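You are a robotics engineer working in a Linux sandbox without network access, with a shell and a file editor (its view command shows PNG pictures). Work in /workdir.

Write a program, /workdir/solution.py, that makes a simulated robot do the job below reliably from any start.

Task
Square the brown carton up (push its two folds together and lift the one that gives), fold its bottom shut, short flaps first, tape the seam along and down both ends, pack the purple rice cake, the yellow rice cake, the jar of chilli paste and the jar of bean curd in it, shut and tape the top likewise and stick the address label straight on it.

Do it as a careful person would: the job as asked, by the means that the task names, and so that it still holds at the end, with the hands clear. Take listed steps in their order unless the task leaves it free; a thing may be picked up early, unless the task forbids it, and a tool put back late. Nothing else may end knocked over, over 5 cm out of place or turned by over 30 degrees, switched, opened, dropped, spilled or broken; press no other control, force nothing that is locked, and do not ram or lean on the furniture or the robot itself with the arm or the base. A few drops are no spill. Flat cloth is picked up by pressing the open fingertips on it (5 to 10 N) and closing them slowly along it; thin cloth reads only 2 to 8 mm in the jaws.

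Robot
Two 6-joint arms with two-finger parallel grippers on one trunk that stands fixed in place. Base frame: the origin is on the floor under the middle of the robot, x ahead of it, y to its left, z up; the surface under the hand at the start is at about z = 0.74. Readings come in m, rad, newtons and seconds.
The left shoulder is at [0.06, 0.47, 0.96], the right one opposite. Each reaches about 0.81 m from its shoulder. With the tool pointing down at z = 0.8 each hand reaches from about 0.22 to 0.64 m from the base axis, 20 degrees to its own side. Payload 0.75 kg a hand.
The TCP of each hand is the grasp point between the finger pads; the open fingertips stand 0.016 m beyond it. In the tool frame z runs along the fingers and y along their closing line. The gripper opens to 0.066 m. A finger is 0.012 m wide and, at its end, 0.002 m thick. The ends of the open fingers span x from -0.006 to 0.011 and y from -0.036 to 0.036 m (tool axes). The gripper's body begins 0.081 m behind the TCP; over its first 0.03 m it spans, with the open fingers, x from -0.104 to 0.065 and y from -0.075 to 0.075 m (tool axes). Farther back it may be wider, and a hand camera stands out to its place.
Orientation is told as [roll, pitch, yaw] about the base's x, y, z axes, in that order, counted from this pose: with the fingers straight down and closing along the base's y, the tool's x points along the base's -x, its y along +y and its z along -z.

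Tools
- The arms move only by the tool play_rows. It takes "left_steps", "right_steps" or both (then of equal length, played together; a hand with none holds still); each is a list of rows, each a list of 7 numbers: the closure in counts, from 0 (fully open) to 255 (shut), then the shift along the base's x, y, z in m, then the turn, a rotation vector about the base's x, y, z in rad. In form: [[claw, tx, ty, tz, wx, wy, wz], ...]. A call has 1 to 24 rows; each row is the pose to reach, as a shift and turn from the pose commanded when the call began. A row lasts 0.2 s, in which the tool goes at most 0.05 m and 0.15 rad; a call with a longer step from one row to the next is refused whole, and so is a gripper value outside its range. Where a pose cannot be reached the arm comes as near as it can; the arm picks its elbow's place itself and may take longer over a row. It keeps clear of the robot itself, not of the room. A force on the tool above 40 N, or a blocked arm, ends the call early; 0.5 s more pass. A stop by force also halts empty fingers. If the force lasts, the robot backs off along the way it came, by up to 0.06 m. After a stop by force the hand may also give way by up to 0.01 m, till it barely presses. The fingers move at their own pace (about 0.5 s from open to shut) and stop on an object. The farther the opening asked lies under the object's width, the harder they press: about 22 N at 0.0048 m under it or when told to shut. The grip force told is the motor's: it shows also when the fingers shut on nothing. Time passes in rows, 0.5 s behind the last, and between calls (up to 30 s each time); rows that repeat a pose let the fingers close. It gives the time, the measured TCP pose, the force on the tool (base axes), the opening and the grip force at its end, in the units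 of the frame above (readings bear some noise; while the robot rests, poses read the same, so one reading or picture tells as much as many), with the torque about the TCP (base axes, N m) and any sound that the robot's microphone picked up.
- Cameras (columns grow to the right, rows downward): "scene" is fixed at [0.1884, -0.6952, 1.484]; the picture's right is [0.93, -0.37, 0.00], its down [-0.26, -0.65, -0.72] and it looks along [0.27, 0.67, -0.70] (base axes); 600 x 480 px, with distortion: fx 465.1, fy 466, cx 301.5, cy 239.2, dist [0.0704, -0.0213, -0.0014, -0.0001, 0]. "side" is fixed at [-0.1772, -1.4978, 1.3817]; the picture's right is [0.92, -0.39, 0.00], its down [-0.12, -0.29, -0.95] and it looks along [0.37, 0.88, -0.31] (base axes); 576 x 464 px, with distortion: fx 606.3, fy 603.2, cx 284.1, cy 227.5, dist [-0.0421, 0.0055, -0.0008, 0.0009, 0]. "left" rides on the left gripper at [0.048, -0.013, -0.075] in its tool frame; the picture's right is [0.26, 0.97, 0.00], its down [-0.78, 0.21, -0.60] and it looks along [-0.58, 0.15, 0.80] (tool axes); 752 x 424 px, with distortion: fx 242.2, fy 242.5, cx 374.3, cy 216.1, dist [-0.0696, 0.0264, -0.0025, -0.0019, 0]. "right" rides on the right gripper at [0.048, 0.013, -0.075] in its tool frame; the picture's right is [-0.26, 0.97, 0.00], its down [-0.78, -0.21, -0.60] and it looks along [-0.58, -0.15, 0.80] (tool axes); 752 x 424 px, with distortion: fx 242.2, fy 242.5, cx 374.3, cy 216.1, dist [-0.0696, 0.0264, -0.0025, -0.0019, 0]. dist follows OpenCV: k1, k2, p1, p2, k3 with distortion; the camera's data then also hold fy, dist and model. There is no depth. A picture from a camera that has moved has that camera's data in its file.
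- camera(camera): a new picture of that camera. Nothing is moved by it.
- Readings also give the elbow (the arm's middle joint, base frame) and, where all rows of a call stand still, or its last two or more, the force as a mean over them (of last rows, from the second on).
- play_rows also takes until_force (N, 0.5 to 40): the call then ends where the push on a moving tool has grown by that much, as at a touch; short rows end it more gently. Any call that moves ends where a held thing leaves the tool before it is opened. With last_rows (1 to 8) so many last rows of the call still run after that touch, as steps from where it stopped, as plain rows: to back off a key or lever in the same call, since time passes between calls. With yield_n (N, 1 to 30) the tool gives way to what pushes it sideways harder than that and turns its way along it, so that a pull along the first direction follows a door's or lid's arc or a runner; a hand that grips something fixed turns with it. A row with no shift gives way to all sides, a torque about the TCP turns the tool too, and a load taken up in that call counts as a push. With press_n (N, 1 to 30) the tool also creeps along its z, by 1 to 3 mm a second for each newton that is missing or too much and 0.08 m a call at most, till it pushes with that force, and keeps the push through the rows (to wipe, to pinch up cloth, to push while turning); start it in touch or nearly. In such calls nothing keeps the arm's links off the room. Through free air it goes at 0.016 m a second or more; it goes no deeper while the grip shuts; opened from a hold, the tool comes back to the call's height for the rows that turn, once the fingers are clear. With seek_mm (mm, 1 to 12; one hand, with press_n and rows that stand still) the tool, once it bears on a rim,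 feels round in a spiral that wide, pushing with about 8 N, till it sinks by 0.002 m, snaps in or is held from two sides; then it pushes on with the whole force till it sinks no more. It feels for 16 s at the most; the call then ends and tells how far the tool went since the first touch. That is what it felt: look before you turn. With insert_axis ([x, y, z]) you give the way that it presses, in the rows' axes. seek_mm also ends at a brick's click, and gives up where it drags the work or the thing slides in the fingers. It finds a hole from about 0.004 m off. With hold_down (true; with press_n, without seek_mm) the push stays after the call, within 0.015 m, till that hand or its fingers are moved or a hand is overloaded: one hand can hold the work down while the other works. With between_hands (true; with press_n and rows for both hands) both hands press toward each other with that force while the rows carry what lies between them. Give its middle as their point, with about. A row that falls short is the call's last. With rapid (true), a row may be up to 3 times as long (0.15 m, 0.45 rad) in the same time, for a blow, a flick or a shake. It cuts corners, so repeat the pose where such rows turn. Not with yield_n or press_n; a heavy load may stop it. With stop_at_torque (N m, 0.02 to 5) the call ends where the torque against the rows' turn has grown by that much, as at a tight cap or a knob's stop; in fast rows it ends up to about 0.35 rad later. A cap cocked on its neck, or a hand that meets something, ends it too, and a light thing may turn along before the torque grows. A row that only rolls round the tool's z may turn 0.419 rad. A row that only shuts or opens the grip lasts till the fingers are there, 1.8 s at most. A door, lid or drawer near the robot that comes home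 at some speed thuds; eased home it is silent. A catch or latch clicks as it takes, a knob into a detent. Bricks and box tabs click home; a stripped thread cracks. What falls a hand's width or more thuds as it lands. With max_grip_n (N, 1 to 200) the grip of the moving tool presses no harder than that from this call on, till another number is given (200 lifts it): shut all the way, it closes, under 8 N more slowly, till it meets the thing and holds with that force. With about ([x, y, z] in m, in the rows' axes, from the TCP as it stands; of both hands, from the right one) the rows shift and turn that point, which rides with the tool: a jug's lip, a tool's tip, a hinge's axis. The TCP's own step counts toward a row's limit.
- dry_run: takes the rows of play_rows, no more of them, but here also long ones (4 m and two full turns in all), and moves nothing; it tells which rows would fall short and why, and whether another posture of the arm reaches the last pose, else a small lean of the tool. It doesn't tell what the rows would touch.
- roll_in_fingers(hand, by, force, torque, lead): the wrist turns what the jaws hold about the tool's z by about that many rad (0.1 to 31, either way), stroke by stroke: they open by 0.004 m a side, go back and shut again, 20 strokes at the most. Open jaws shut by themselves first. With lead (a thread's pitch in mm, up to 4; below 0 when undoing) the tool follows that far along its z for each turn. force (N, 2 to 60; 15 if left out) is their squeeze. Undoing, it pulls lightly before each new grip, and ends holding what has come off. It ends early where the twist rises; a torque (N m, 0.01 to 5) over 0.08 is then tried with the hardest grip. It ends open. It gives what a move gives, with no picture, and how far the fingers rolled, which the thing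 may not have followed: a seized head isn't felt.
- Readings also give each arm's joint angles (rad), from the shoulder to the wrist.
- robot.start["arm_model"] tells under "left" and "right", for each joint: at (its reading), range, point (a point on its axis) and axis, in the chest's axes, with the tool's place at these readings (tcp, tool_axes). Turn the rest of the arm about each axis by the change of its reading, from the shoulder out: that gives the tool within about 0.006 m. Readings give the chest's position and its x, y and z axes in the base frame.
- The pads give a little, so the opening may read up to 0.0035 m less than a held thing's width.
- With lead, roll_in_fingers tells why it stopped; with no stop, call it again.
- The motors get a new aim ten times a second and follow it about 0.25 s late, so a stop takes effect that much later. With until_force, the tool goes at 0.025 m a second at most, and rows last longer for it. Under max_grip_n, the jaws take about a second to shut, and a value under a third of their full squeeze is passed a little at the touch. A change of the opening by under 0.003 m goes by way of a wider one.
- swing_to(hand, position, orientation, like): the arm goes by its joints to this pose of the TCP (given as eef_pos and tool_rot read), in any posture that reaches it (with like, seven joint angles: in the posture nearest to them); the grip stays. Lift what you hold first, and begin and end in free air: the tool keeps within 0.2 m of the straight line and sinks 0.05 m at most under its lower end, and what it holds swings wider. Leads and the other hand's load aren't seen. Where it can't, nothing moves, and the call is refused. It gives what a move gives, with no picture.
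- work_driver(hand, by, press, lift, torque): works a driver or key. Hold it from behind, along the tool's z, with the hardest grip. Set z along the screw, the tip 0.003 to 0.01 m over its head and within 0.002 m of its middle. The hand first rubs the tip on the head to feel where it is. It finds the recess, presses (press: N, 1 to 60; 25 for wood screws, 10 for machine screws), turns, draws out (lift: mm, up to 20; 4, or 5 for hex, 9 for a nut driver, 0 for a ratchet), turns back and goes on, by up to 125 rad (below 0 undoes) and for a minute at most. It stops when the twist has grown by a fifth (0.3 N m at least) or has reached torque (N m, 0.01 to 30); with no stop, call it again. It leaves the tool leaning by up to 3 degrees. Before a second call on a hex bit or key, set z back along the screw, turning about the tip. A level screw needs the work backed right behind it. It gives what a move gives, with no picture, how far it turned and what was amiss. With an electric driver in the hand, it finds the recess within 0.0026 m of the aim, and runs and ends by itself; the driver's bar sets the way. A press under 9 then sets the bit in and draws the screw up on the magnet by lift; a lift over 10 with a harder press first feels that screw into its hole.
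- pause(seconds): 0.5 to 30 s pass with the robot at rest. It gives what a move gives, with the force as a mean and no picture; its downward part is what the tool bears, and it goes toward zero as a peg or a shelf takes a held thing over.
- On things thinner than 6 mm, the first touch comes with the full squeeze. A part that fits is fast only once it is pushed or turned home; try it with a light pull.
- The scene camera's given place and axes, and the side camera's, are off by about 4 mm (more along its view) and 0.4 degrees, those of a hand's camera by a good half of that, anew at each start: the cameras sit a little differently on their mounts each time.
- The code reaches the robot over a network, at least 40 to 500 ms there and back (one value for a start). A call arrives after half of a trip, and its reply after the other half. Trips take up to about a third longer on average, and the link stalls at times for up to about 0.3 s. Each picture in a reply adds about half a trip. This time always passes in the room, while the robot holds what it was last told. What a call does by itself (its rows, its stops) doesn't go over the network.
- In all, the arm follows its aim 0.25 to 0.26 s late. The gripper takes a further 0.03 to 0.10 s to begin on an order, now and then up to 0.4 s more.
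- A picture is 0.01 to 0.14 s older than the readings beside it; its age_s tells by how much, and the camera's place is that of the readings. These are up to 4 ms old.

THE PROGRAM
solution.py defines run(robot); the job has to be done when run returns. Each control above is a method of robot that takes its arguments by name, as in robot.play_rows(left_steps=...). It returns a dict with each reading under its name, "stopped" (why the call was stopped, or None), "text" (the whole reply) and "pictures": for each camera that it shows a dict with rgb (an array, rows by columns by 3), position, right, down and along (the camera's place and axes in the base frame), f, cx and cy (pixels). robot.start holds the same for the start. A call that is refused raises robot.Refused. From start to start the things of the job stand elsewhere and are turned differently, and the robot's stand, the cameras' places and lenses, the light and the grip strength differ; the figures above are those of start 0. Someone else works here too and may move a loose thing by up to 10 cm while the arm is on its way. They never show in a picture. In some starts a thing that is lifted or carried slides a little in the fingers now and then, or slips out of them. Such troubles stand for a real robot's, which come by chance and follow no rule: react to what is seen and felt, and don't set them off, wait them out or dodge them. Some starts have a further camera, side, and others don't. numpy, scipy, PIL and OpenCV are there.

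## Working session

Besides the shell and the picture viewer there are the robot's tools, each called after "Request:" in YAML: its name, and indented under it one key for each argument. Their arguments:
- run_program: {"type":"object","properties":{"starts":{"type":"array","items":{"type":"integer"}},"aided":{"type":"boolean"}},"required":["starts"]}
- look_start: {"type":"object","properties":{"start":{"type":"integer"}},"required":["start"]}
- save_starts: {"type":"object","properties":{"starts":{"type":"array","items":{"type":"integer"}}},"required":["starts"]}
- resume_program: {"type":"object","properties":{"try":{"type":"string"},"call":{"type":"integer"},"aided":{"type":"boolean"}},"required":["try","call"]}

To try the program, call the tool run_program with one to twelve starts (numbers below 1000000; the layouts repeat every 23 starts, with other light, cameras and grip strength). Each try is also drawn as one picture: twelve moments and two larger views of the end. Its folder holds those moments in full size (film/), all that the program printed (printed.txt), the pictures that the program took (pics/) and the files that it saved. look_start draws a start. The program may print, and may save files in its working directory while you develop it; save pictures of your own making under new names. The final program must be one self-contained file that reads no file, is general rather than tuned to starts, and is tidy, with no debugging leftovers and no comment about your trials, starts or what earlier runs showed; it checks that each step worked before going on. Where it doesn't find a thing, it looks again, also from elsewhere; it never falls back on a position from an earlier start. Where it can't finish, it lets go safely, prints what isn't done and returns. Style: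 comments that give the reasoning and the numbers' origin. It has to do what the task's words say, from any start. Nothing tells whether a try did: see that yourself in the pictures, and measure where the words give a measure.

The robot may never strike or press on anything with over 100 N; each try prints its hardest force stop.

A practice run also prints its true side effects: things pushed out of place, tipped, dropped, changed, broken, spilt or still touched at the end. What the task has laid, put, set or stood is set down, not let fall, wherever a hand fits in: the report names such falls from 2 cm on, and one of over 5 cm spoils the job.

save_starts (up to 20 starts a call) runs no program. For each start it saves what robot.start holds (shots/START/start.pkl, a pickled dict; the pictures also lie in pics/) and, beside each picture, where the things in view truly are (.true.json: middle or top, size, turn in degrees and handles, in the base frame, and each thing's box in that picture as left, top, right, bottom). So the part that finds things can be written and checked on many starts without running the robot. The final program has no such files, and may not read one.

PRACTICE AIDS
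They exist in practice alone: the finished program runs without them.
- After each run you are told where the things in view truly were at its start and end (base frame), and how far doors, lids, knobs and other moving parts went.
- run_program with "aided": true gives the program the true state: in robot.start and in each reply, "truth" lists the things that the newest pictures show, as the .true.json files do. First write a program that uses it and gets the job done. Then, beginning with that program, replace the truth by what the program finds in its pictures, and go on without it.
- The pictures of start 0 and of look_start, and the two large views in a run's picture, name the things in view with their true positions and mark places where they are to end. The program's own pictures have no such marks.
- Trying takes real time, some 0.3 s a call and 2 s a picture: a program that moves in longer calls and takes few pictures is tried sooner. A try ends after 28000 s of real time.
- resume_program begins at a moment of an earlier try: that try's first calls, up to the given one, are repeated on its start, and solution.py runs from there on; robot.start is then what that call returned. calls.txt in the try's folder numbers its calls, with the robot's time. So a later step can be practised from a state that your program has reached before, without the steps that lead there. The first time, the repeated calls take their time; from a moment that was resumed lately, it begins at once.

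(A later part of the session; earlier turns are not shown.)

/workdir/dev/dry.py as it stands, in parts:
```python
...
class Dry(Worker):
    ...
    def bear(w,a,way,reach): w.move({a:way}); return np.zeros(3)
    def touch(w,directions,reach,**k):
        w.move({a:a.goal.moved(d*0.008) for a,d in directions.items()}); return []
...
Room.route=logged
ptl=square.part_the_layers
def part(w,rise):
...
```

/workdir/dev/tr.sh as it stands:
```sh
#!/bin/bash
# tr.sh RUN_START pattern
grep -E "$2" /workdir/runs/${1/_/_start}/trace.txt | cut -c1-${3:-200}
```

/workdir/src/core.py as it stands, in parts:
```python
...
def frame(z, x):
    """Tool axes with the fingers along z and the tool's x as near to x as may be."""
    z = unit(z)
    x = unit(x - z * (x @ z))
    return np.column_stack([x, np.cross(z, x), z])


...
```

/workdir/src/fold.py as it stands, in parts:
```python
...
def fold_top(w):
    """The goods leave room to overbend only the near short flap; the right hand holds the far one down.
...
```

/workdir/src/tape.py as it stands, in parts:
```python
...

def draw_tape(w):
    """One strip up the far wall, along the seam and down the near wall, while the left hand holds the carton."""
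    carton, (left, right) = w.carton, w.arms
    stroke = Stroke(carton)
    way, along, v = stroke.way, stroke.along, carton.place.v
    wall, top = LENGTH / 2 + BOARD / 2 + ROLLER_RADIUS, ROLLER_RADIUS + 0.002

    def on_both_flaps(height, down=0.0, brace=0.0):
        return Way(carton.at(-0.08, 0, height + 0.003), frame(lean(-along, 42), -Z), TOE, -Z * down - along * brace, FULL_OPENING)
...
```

```bash
cd /workdir; dev/tr.sh 071_3 'part_the_layers:(5[4-9]|6|7)|find flat' 140 | cut -c6- | sed 's/part_the_layers//' | awk '/:59|:66/{l=$0;next} {if(l)print l; l=""; print}' | head -48
```

```text
find flat carton [  0.46  -0.1  -91.34]  869/0.93
find flat carton [  0.45  -0.1  -89.68]  440/0.99
find flat carton [  0.45  -0.1  -89.56] err -1,2,-1 461/0.93
#52 :58 l p447.1,114.9,749.2 e-1,1,-1 F0,0,1 w30 | r p451.2,-321.2,750.8 e0,2,1 F0,2,5 w30
#59 :59 r p451.7,-320.4,741.9 e0,3,1 F3,2,1 w30
#60 :62 r p449.7,-322.6,744.6 e-2,0,-2 F2,2,-1 w30
#61 :62 r p450.5,-323.0,745.6 e-1,0,-1 F0,0,-2 w30
#62 :62 r p452.7,-323.0,747.2 e1,0,1 F0,0,-2 w30
#63 :62 r p452.2,-324.2,747.1 e1,-1,1 F1,0,-1 w30
#64 :63 l p446.7,115.7,741.9 e-1,2,0 F1,-1,1 w30
#65 :65 l p447.0,115.7,741.5 e-1,5,0 F-7,6,8 w29 | r p453.8,-321.7,748.2 e3,-2,2 F0,0,0 w30
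#66 :65 l p447.9,114.9,741.8 e0,7,0 F-7,7,9 w29 | r p454.5,-319.9,748.1 e3,-3,2 F-2,0,0 w30
#67 :65 l p450.5,113.1,741.5 e3,8,0 F-6,7,8 w29 | r p455.0,-315.7,747.5 e4,-2,1 F-2,0,0 w30
#68 :65 l p451.8,111.8,741.5 e4,10,0 F-5,8,8 w29 | r p454.7,-312.3,747.7 e3,-1,1 F-2,0,1 w30
#69 :65 l p452.9,110.5,741.7 e5,11,0 F-6,8,8 w29 | r p453.6,-309.5,746.9 e2,-2,0 F-3,0,1 w30
#70 :65 l p454.0,108.6,741.6 e6,13,0 F-6,8,8 w29 | r p453.5,-306.1,747.2 e2,-1,1 F-2,0,2 w30
#71 :65 l p455.6,106.8,741.7 e8,14,0 F-5,8,8 w29 | r p453.6,-305.2,747.3 e2,-3,1 F-2,-1,0 w30
#72 :76 l p454.3,102.7,742.2 e-1,-4,1 F4,2,3 w30 | r p451.8,-296.2,749.1 e-2,9,2 F-2,-2,0 w30
#73 :76 l p441.7,88.6,742.6 e-14,-18,1 F0,0,-1 w30 | r p450.5,-284.4,771.0 e-3,20,4 F1,0,-1 w30
#74 :76 l p432.5,76.9,743.0 e-23,-30,1 F0,0,0 w30 | r p444.7,-270.7,787.3 e-9,32,5 F1,-1,-1 w30
#75 :76 l p422.2,64.3,744.3 e-33,-42,3 F-1,0,1 w30 | r p440.1,-257.8,798.5 e-13,43,6 F0,-1,-2 w30
#76 :76 l p430.3,70.6,744.2 e-25,-36,3 F1,-2,-1 w30 | r p441.3,-260.3,811.5 e-12,37,4 F0,0,-2 w30
#77 :79 l p448.6,97.5,742.3 e-7,-9,1 F3,-6,3 w30 | r p451.8,-303.7,749.4 e-2,2,2 F-2,0,6 w30
find flat carton [  0.44  -0.13 -87.27] err -1,3,-0 439/0.99
find flat carton [  0.44  -0.12 -88.55] err -2,2,-1 445/0.98
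find flat carton [  0.45  -0.12 -88.34] err 0,2,-0 465/0.94
#99 :58 l p439.9,101.1,748.5 e0,0,-1 F0,0,1 w30 | r p449.9,-334.4,749.9 e-3,1,0 F-2,1,6 w30
#106 :59 r p451.3,-333.8,741.8 e-1,2,0 F0,1,2 w30
#107 :62 r p450.3,-335.3,745.7 e-2,1,-2 F2,1,-3 w30
#108 :62 r p453.6,-336.0,748.2 e1,0,0 F0,0,-1 w30
#109 :62 r p451.3,-336.0,746.7 e-1,0,-1 F3,0,-1 w30
#110 :62 r p453.6,-336.1,749.1 e1,0,1 F-1,1,-1 w30
#111 :63 l p439.5,102.3,741.8 e0,1,0 F2,-1,0 w30
#112 :65 l p440.0,102.6,741.5 e0,5,0 F-5,6,7 w29 | r p455.4,-334.7,749.5 e3,-2,2 F0,-1,-1 w30
#113 :65 l p440.6,102.3,741.5 e1,7,0 F-7,9,9 w29 | r p455.6,-331.5,749.3 e3,-2,2 F-2,0,0 w30
#114 :65 l p442.6,100.8,741.6 e3,9,0 F-6,9,10 w29 | r p456.1,-328.7,749.9 e4,-2,2 F-3,-1,2 w30
#115 :65 l p444.0,99.3,741.7 e4,10,0 F-6,9,10 w29 | r p455.4,-326.0,748.5 e3,-2,1 F-2,0,1 w30
#116 :65 l p445.4,97.1,741.6 e5,11,0 F-5,7,7 w30 | r p454.6,-323.4,748.6 e3,-3,1 F-2,0,0 w30
#117 :65 l p446.3,95.5,741.6 e6,12,0 F-3,8,8 w30 | r p454.5,-319.7,748.0 e3,-2,0 F-2,-1,1 w30
#118 :65 l p447.3,92.2,741.6 e7,12,0 F-3,7,6 w30 | r p454.3,-317.6,748.0 e2,-3,0 F-2,-1,1 w30
#119 :65 l p447.8,89.8,741.6 e7,13,0 F-4,8,7 w30 | r p454.4,-314.8,748.2 e3,-3,0 F-2,-1,1 w30
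#120 :76 l p447.1,86.2,742.4 e-1,-4,1 F4,3,1 w30 | r p454.2,-312.2,748.8 e0,3,1 F-2,-5,1 w30
#121 :76 l p434.0,72.9,742.7 e-14,-17,1 F1,-1,0 w30 | r p450.4,-294.0,770.6 e-4,20,2 F0,0,-2 w30
#122 :76 l p425.6,60.4,743.4 e-22,-29,2 F1,-2,-2 w30 | r p445.3,-280.1,787.0 e-9,32,4 F0,0,-3 w30
#123 :76 l p415.1,49.7,744.0 e-33,-40,2 F2,-1,-1 w30 | r p441.0,-266.0,799.5 e-13,44,6 F0,0,-2 w30
#124 :76 l p421.2,55.5,743.9 e-27,-34,2 F2,-3,-1 w30 | r p441.9,-269.3,812.4 e-12,37,4 F0,-1,-2 w30
#125 :79 l p440.2,84.7,742.2 e-8,-5,1 F-1,-2,-1 w30 | r p452.5,-313.2,749.5 e-2,2,1 F-2,1,5 w30
find flat carton [  0.44  -0.15 -89.02] err -2,3,-1 446/1.00
```

```bash
cd /workdir; dev/tr.sh 071_16 'draw_tape|roller' 130 | tail -22 | cut -c6- | sed 's/draw_tape//'; echo; dev/tr.sh 071_11 'draw_tape|roller' 130 | tail -42 | cut -c6- | sed 's/draw_tape//' | grep -v "^#.* l p"
```

```text
#159 :117 l p320.8,-21.3,1002.1 e1,0,2 F0,0,0 w66
#160 :118 l p316.8,-21.7,949.1 e-3,0,7 F-3,3,19 w65
#161 :120 r p518.1,-154.8,967.0 e1,0,0 F-4,-2,-6 w22
#162 :122 r p518.3,-154.7,967.2 e1,1,0 F-3,-2,-5 w22
roller off 1,0,1 [0. 2.]
#165 :127 r p513.8,-152.4,885.9 e3,-1,1 F-6,-2,-6 w22
#166 :129 l p316.6,-22.0,949.0 e-3,-1,7 F-5,5,17 w65
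   true :130 ('138,-1,-65', array([0., 4.])) -3,-6,-875
#169 :130 r p486.4,-132.2,883.5 e-10,9,-2 F12,-3,-2 w23
   true :130 ('137,-4,-65', array([0., 4.])) -3,-6,-875
#172 :130 r p485.7,-132.9,883.6 e0,1,-1 F13,-4,-3 w23
   true :131 ('137,-5,-20', array([1., 4.])) -3,-6,-875
#175 :131 r p494.1,-140.8,926.9 e-2,0,-6 F7,-4,-7 w23
   true :132 ('137,-10,-5', array([-3.,  3.])) -3,-7,-875
#178 :132 r p485.2,-150.5,933.9 e6,-21,-17 F8,-2,-3 w23 | l p316.3,-22.9,948.9 e-3,-2,7 F-5,6,20 w65
   true :134 ('136,-17,-1', array([-2.,  7.])) -9,-10,-875
#181 :134 r p472.6,-152.0,931.2 e29,-47,-20 F15,-4,-3 w24
   true :135 ('136,-20,-1', array([-3.,  7.])) -9,-10,-875
#184 :135 r p470.6,-154.3,931.6 e27,-49,-19 F12,-3,-3 w24
   true :135 ('136,-17,-10', array([-1.,  6.])) -6,-8,-875
#187 :135 r p475.6,-150.1,922.8 e32,-45,-9 F11,-4,3 w24
(:135) the right hand finds nothing to bear on

#168 :120 r p516.1,-155.3,968.0 e-1,3,1 F-4,-2,-7 w22
#169 :122 r p517.5,-156.9,968.0 e0,2,1 F-4,-3,-7 w22
roller off 2,-5,9 [ 0. -0.]
#172 :127 r p513.0,-156.2,884.6 e2,-2,0 F-5,-2,-6 w22
   true :130 ('138,8,-51', array([-1., -1.])) -10,-1,2059
#176 :130 r p479.9,-128.4,880.9 e-17,16,-4 F10,-1,-2 w23
   true :130 ('136,6,-50', array([-3., -1.])) -10,-1,2059
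#179 :130 r p478.3,-128.3,882.4 e0,3,-3 F13,-3,-3 w24
   true :131 ('137,-4,-6', array([2., 1.])) -10,-1,2059
#182 :131 r p495.0,-141.7,928.4 e-2,2,-5 F8,-5,-6 w25
   true :132 ('89,0,13', array([-2.,  0.])) -10,-1,2059
   true :134 ('66,-1,13', array([-3., -0.])) -10,-1,2059
#188 :134 r p444.0,-103.2,960.3 e-1,4,9 F2,0,11 w23
   true :135 ('66,-1,13', array([-3., -0.])) -10,-1,2059
#191 :135 r p444.0,-103.3,960.3 e-1,4,9 F1,2,12 w23
   true :135 ('66,-1,13', array([-3.,  1.])) -10,-1,2059
#194 :135 r p443.8,-104.1,960.3 e-1,3,0 F1,-1,4 w23
   true :137 ('-48,-12,14', array([-0., 10.])) -11,-2,2059
#198 :137 r p340.9,-30.4,953.2 e3,2,2 F1,-1,8 w24
   true :141 ('-87,-16,16', array([-1., 15.])) -13,-5,2059
#204 :141 r p303.7,-9.1,948.8 e-2,1,-2 F3,-4,5 w26
#205 :142 r p264.9,18.6,914.5 e-3,2,-3 F0,-4,-4 w22
   true :143 ('-133,0,-56', array([-6.,  6.])) -13,-6,3059
#208 :143 r p294.2,-1.6,916.3 e16,-11,-1 F-4,10,-4 w23
   true :143 ('-134,0,-56', array([-5.,  5.])) -10,-8,3059
#211 :143 r p297.2,-4.2,917.1 e3,-2,0 F-7,11,-3 w23
   true :143 ('-133,-3,-56', array([-5.,  5.])) -9,-8,3059
#214 :143 r p298.0,-4.5,916.8 e1,0,0 F-8,12,-2 w23
   true :144 ('-137,-3,-80', array([-10.,   1.])) -8,-8,3059
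   true :146 ('-165,-1,-71', array([-8.,  2.])) -8,-8,3059
#220 :146 r p270.3,19.1,899.1 e-7,10,14 F-9,8,4 w24
```

```bash
cd /workdir
python3 dev/show.py 071_11 | tr ' ' '\n' | sed -n '28,90p' | tr '\n' ' '; echo; for r in 071_16 071_11 069_3 069_4 069_16; do dev/tr.sh $r 'part_the_layers:(59|76)|did not part' 140 | awk '/:59/{l=$0;n=0;next} /:76/{n++; if(n==1){print l; print}; next} {print}' | cut -c11- | sed 's/part_the_layers//'; echo; done
```

```text
143l 144r 153s 154l 155r 168s 169l 170r 173r 175r 181r 199s 200l 204s 205l 207s 208l 210s 211l 213s 214l 216s 217l 219s 220l 222s 223l 226s 227l 232s 233l 236s 237l 239s 240l 242s 243l 245s 246l 248s 249l 261s 262l 263r 278s 279l 280r 289s 290l 291r 297s 298l 299r 302l 314l 316l 329l 345l 360s 361l 362r 375s 376l 
art_the_layers:59 l p445.0,130.8,740.3 e1,-2,0 F1,-2,0 w30
art_the_layers:76 l p454.7,119.9,740.2 e2,0,0 F3,5,3 w30 | r p449.7,-281.1,749.5 e0,0,-1 F-3,-8,2 w30

art_the_layers:59 r p438.4,-303.2,741.3 e-1,-1,0 F2,-1,1 w30
art_the_layers:76 l p443.1,122.2,741.6 e0,-1,0 F3,5,4 w30 | r p446.2,-282.3,746.4 e1,0,0 F-4,-10,1 w30

art_the_layers:59 r p453.8,-320.4,742.0 e1,2,1 F2,1,0 w30
art_the_layers:76 l p458.1,101.3,742.1 e0,0,1 F2,5,4 w30 | r p457.3,-297.0,747.5 e0,1,0 F-3,-8,1 w30

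art_the_layers:59 l p449.1,143.4,742.0 e1,0,0 F2,-2,1 w30
art_the_layers:76 l p456.8,132.4,742.0 e0,0,0 F3,4,4 w30 | r p457.2,-274.9,750.9 e0,0,0 F-2,-8,2 w30

art_the_layers:59 l p444.3,135.4,740.4 e1,2,0 F3,-2,-2 w30
art_the_layers:76 l p450.6,119.6,740.3 e1,0,0 F2,4,4 w30 | r p451.6,-281.5,750.7 e0,0,0 F-2,-8,1 w30
```

```bash
cd /workdir; python3 dev/show.py 071_11 199 200 232 233 261 262 263 375 376 -c 3 -s 0.62
```

```text
(894, 1398, 3)
```

View /workdir/pics/t.png

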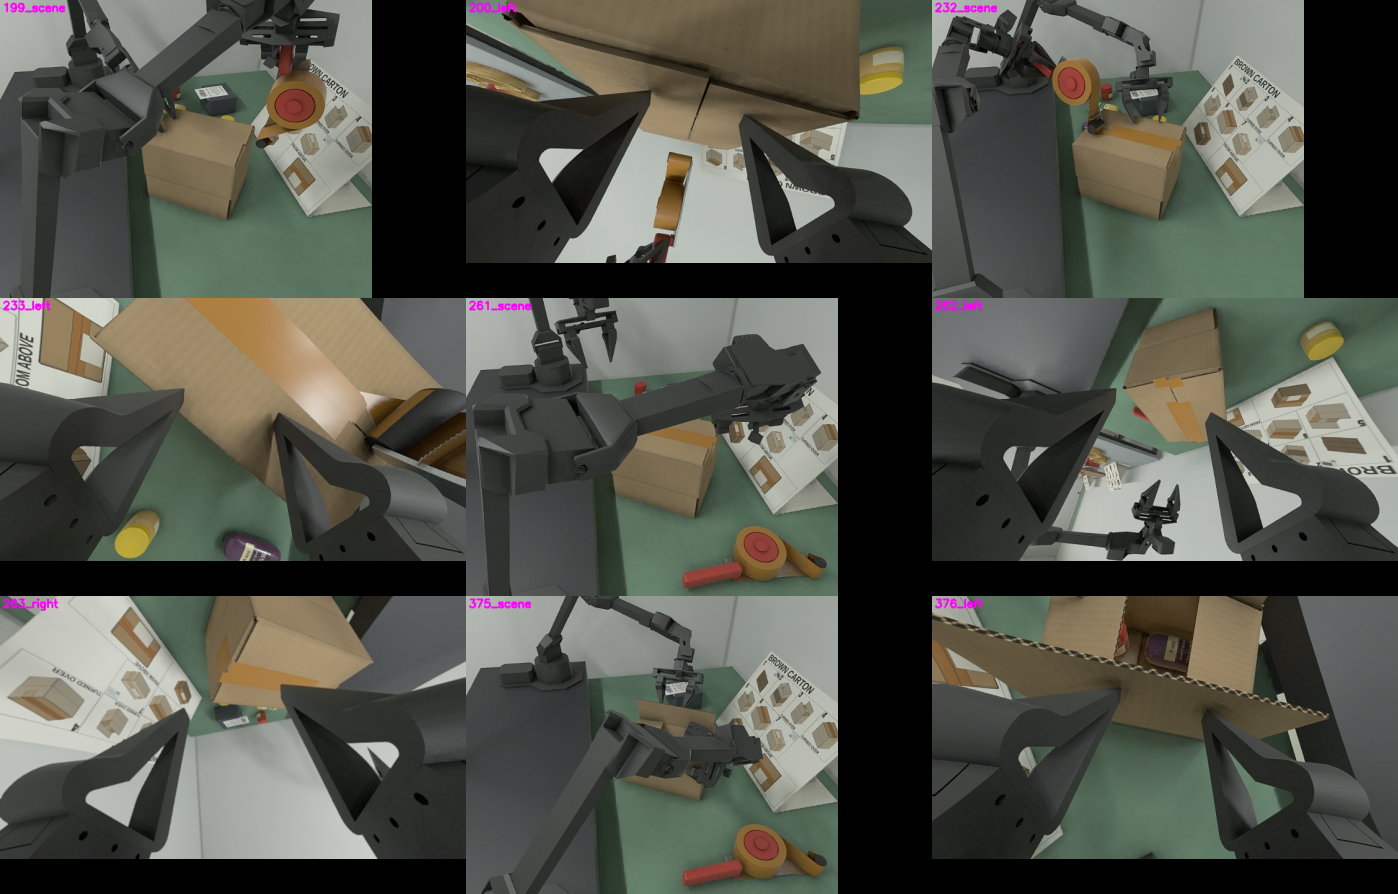

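```bash
cd /workdir; dev/tr.sh 071_11 'fold_top|fold_long|carton \[' 170 | tail -16 | cut -c6-; dev/tr.sh 071_11 'stand_on' 230 | grep true | cut -c6-| tail -4;  python3 dev/show.py 071_11 m3: -c 2 -s 0.8
```

```text
carton [ 0.385 -0.073] [-34.  90.  90.  90.  90.] 327/0.96 true u-3 v-1 yaw2 tilt90 bbf=90 bw=92 fbf=90 lbf=91 ltf=0 lw=88 rbf=92 rtf=0 rw=88
carton [ 0.424 -0.041] [-26.  -2.  -1.  -4.   4.] 395/0.92 true u-5 v-3 yaw1 tilt90 btf=1 bw=92 fbf=90 ftf=-1 ltf=-0 lw=88 rbf=90 rtf=0 rw=88
carton [ 0.413 -0.025] [-33.  -3. -16.  -5.   1.] 391/0.89 true u-8 v-7 yaw1 tilt90 btf=1 bw=92 fbf=90 ftf=-1 ltf=-0 lw=88 rbf=90 rtf=0 rw=88
carton [ 0.407 -0.02 ] [-34.  -1. -27. -29. -23.] 332/0.84 true u-2 v-7 yaw1 tilt90 btf=-25 bw=92 fbf=90 ftf=-27 ltf=-0 lw=88 rbf=90 rtf=0 rw=88
carton [ 0.409 -0.019] [-33.  -1. -38. -29. -23.] 355/0.86 true u-4 v-8 yaw0 tilt90 btf=-25 bw=92 fbf=90 ftf=-27 ltf=-0 lw=88 rbf=90 rtf=0 rw=88
#328 fold_top:117 l p288.1,60.3,942.5 e-1,1,-2 F0,-1,1 w10 | r p496.9,-148.4,944.1 e0,0,-3 F-1,0,1 w66
#329 fold_top:118 l p288.3,61.2,902.9 e-1,2,-2 F1,0,0 w10 | r p496.7,-148.7,904.5 e0,-1,-2 F0,-1,0 w66
#330 fold_top:119 l p356.5,14.5,845.4 e-2,1,-2 F-3,4,3 w10 | r p458.2,-87.0,858.1 e11,-8,10 F-6,-9,14 w66
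#331 fold_top:120 l p339.5,24.8,802.3 e0,-1,0 F1,0,2 w10
#333 fold_top:122 l p350.0,18.8,879.6 e-1,0,-3 F2,-4,-1 w10
#334 fold_long_flaps:43 l p459.0,123.3,939.8 e1,3,-2 F1,0,1 w60
#335 fold_long_flaps:44 l p452.1,111.2,917.8 e-1,-1,-1 F0,0,1 w60
#336 fold_long_flaps:46 l p424.0,65.0,917.0 e7,7,-4 F5,4,-1 w60
#337 fold_long_flaps:46 l p422.2,59.8,915.5 e13,15,1 F0,11,4 w59
#338 fold_long_flaps:46 l p426.1,56.2,912.5 e25,23,8 F-2,17,11 w60
(fold_long_flaps:48) a long flap jams on a short one
   true stand_on_its_top:175 {'name': 'brown carton', 'centre': [0.437, -0.133, 0.742], 'size': [0.24, 0.111, 0.004], 'yaw': -89.0, 'tilt': 0, 'foot_top_z': [0.74, 0.744]}
   true stand_on_its_top:178 {'name': 'brown carton', 'centre': [0.316, -0.084, 0.903], 'size': [0.24, 0.111, 0.004], 'yaw': -90.0, 'tilt': 84, 'foot_top_z': [0.843, 0.962]}
   true stand_on_its_top:181 {'name': 'brown carton', 'centre': [0.312, -0.091, 0.882], 'size': [0.24, 0.111, 0.004], 'yaw': -90.0, 'tilt': 86, 'foot_top_z': [0.825, 0.939]}
(768, 1204, 3)
```

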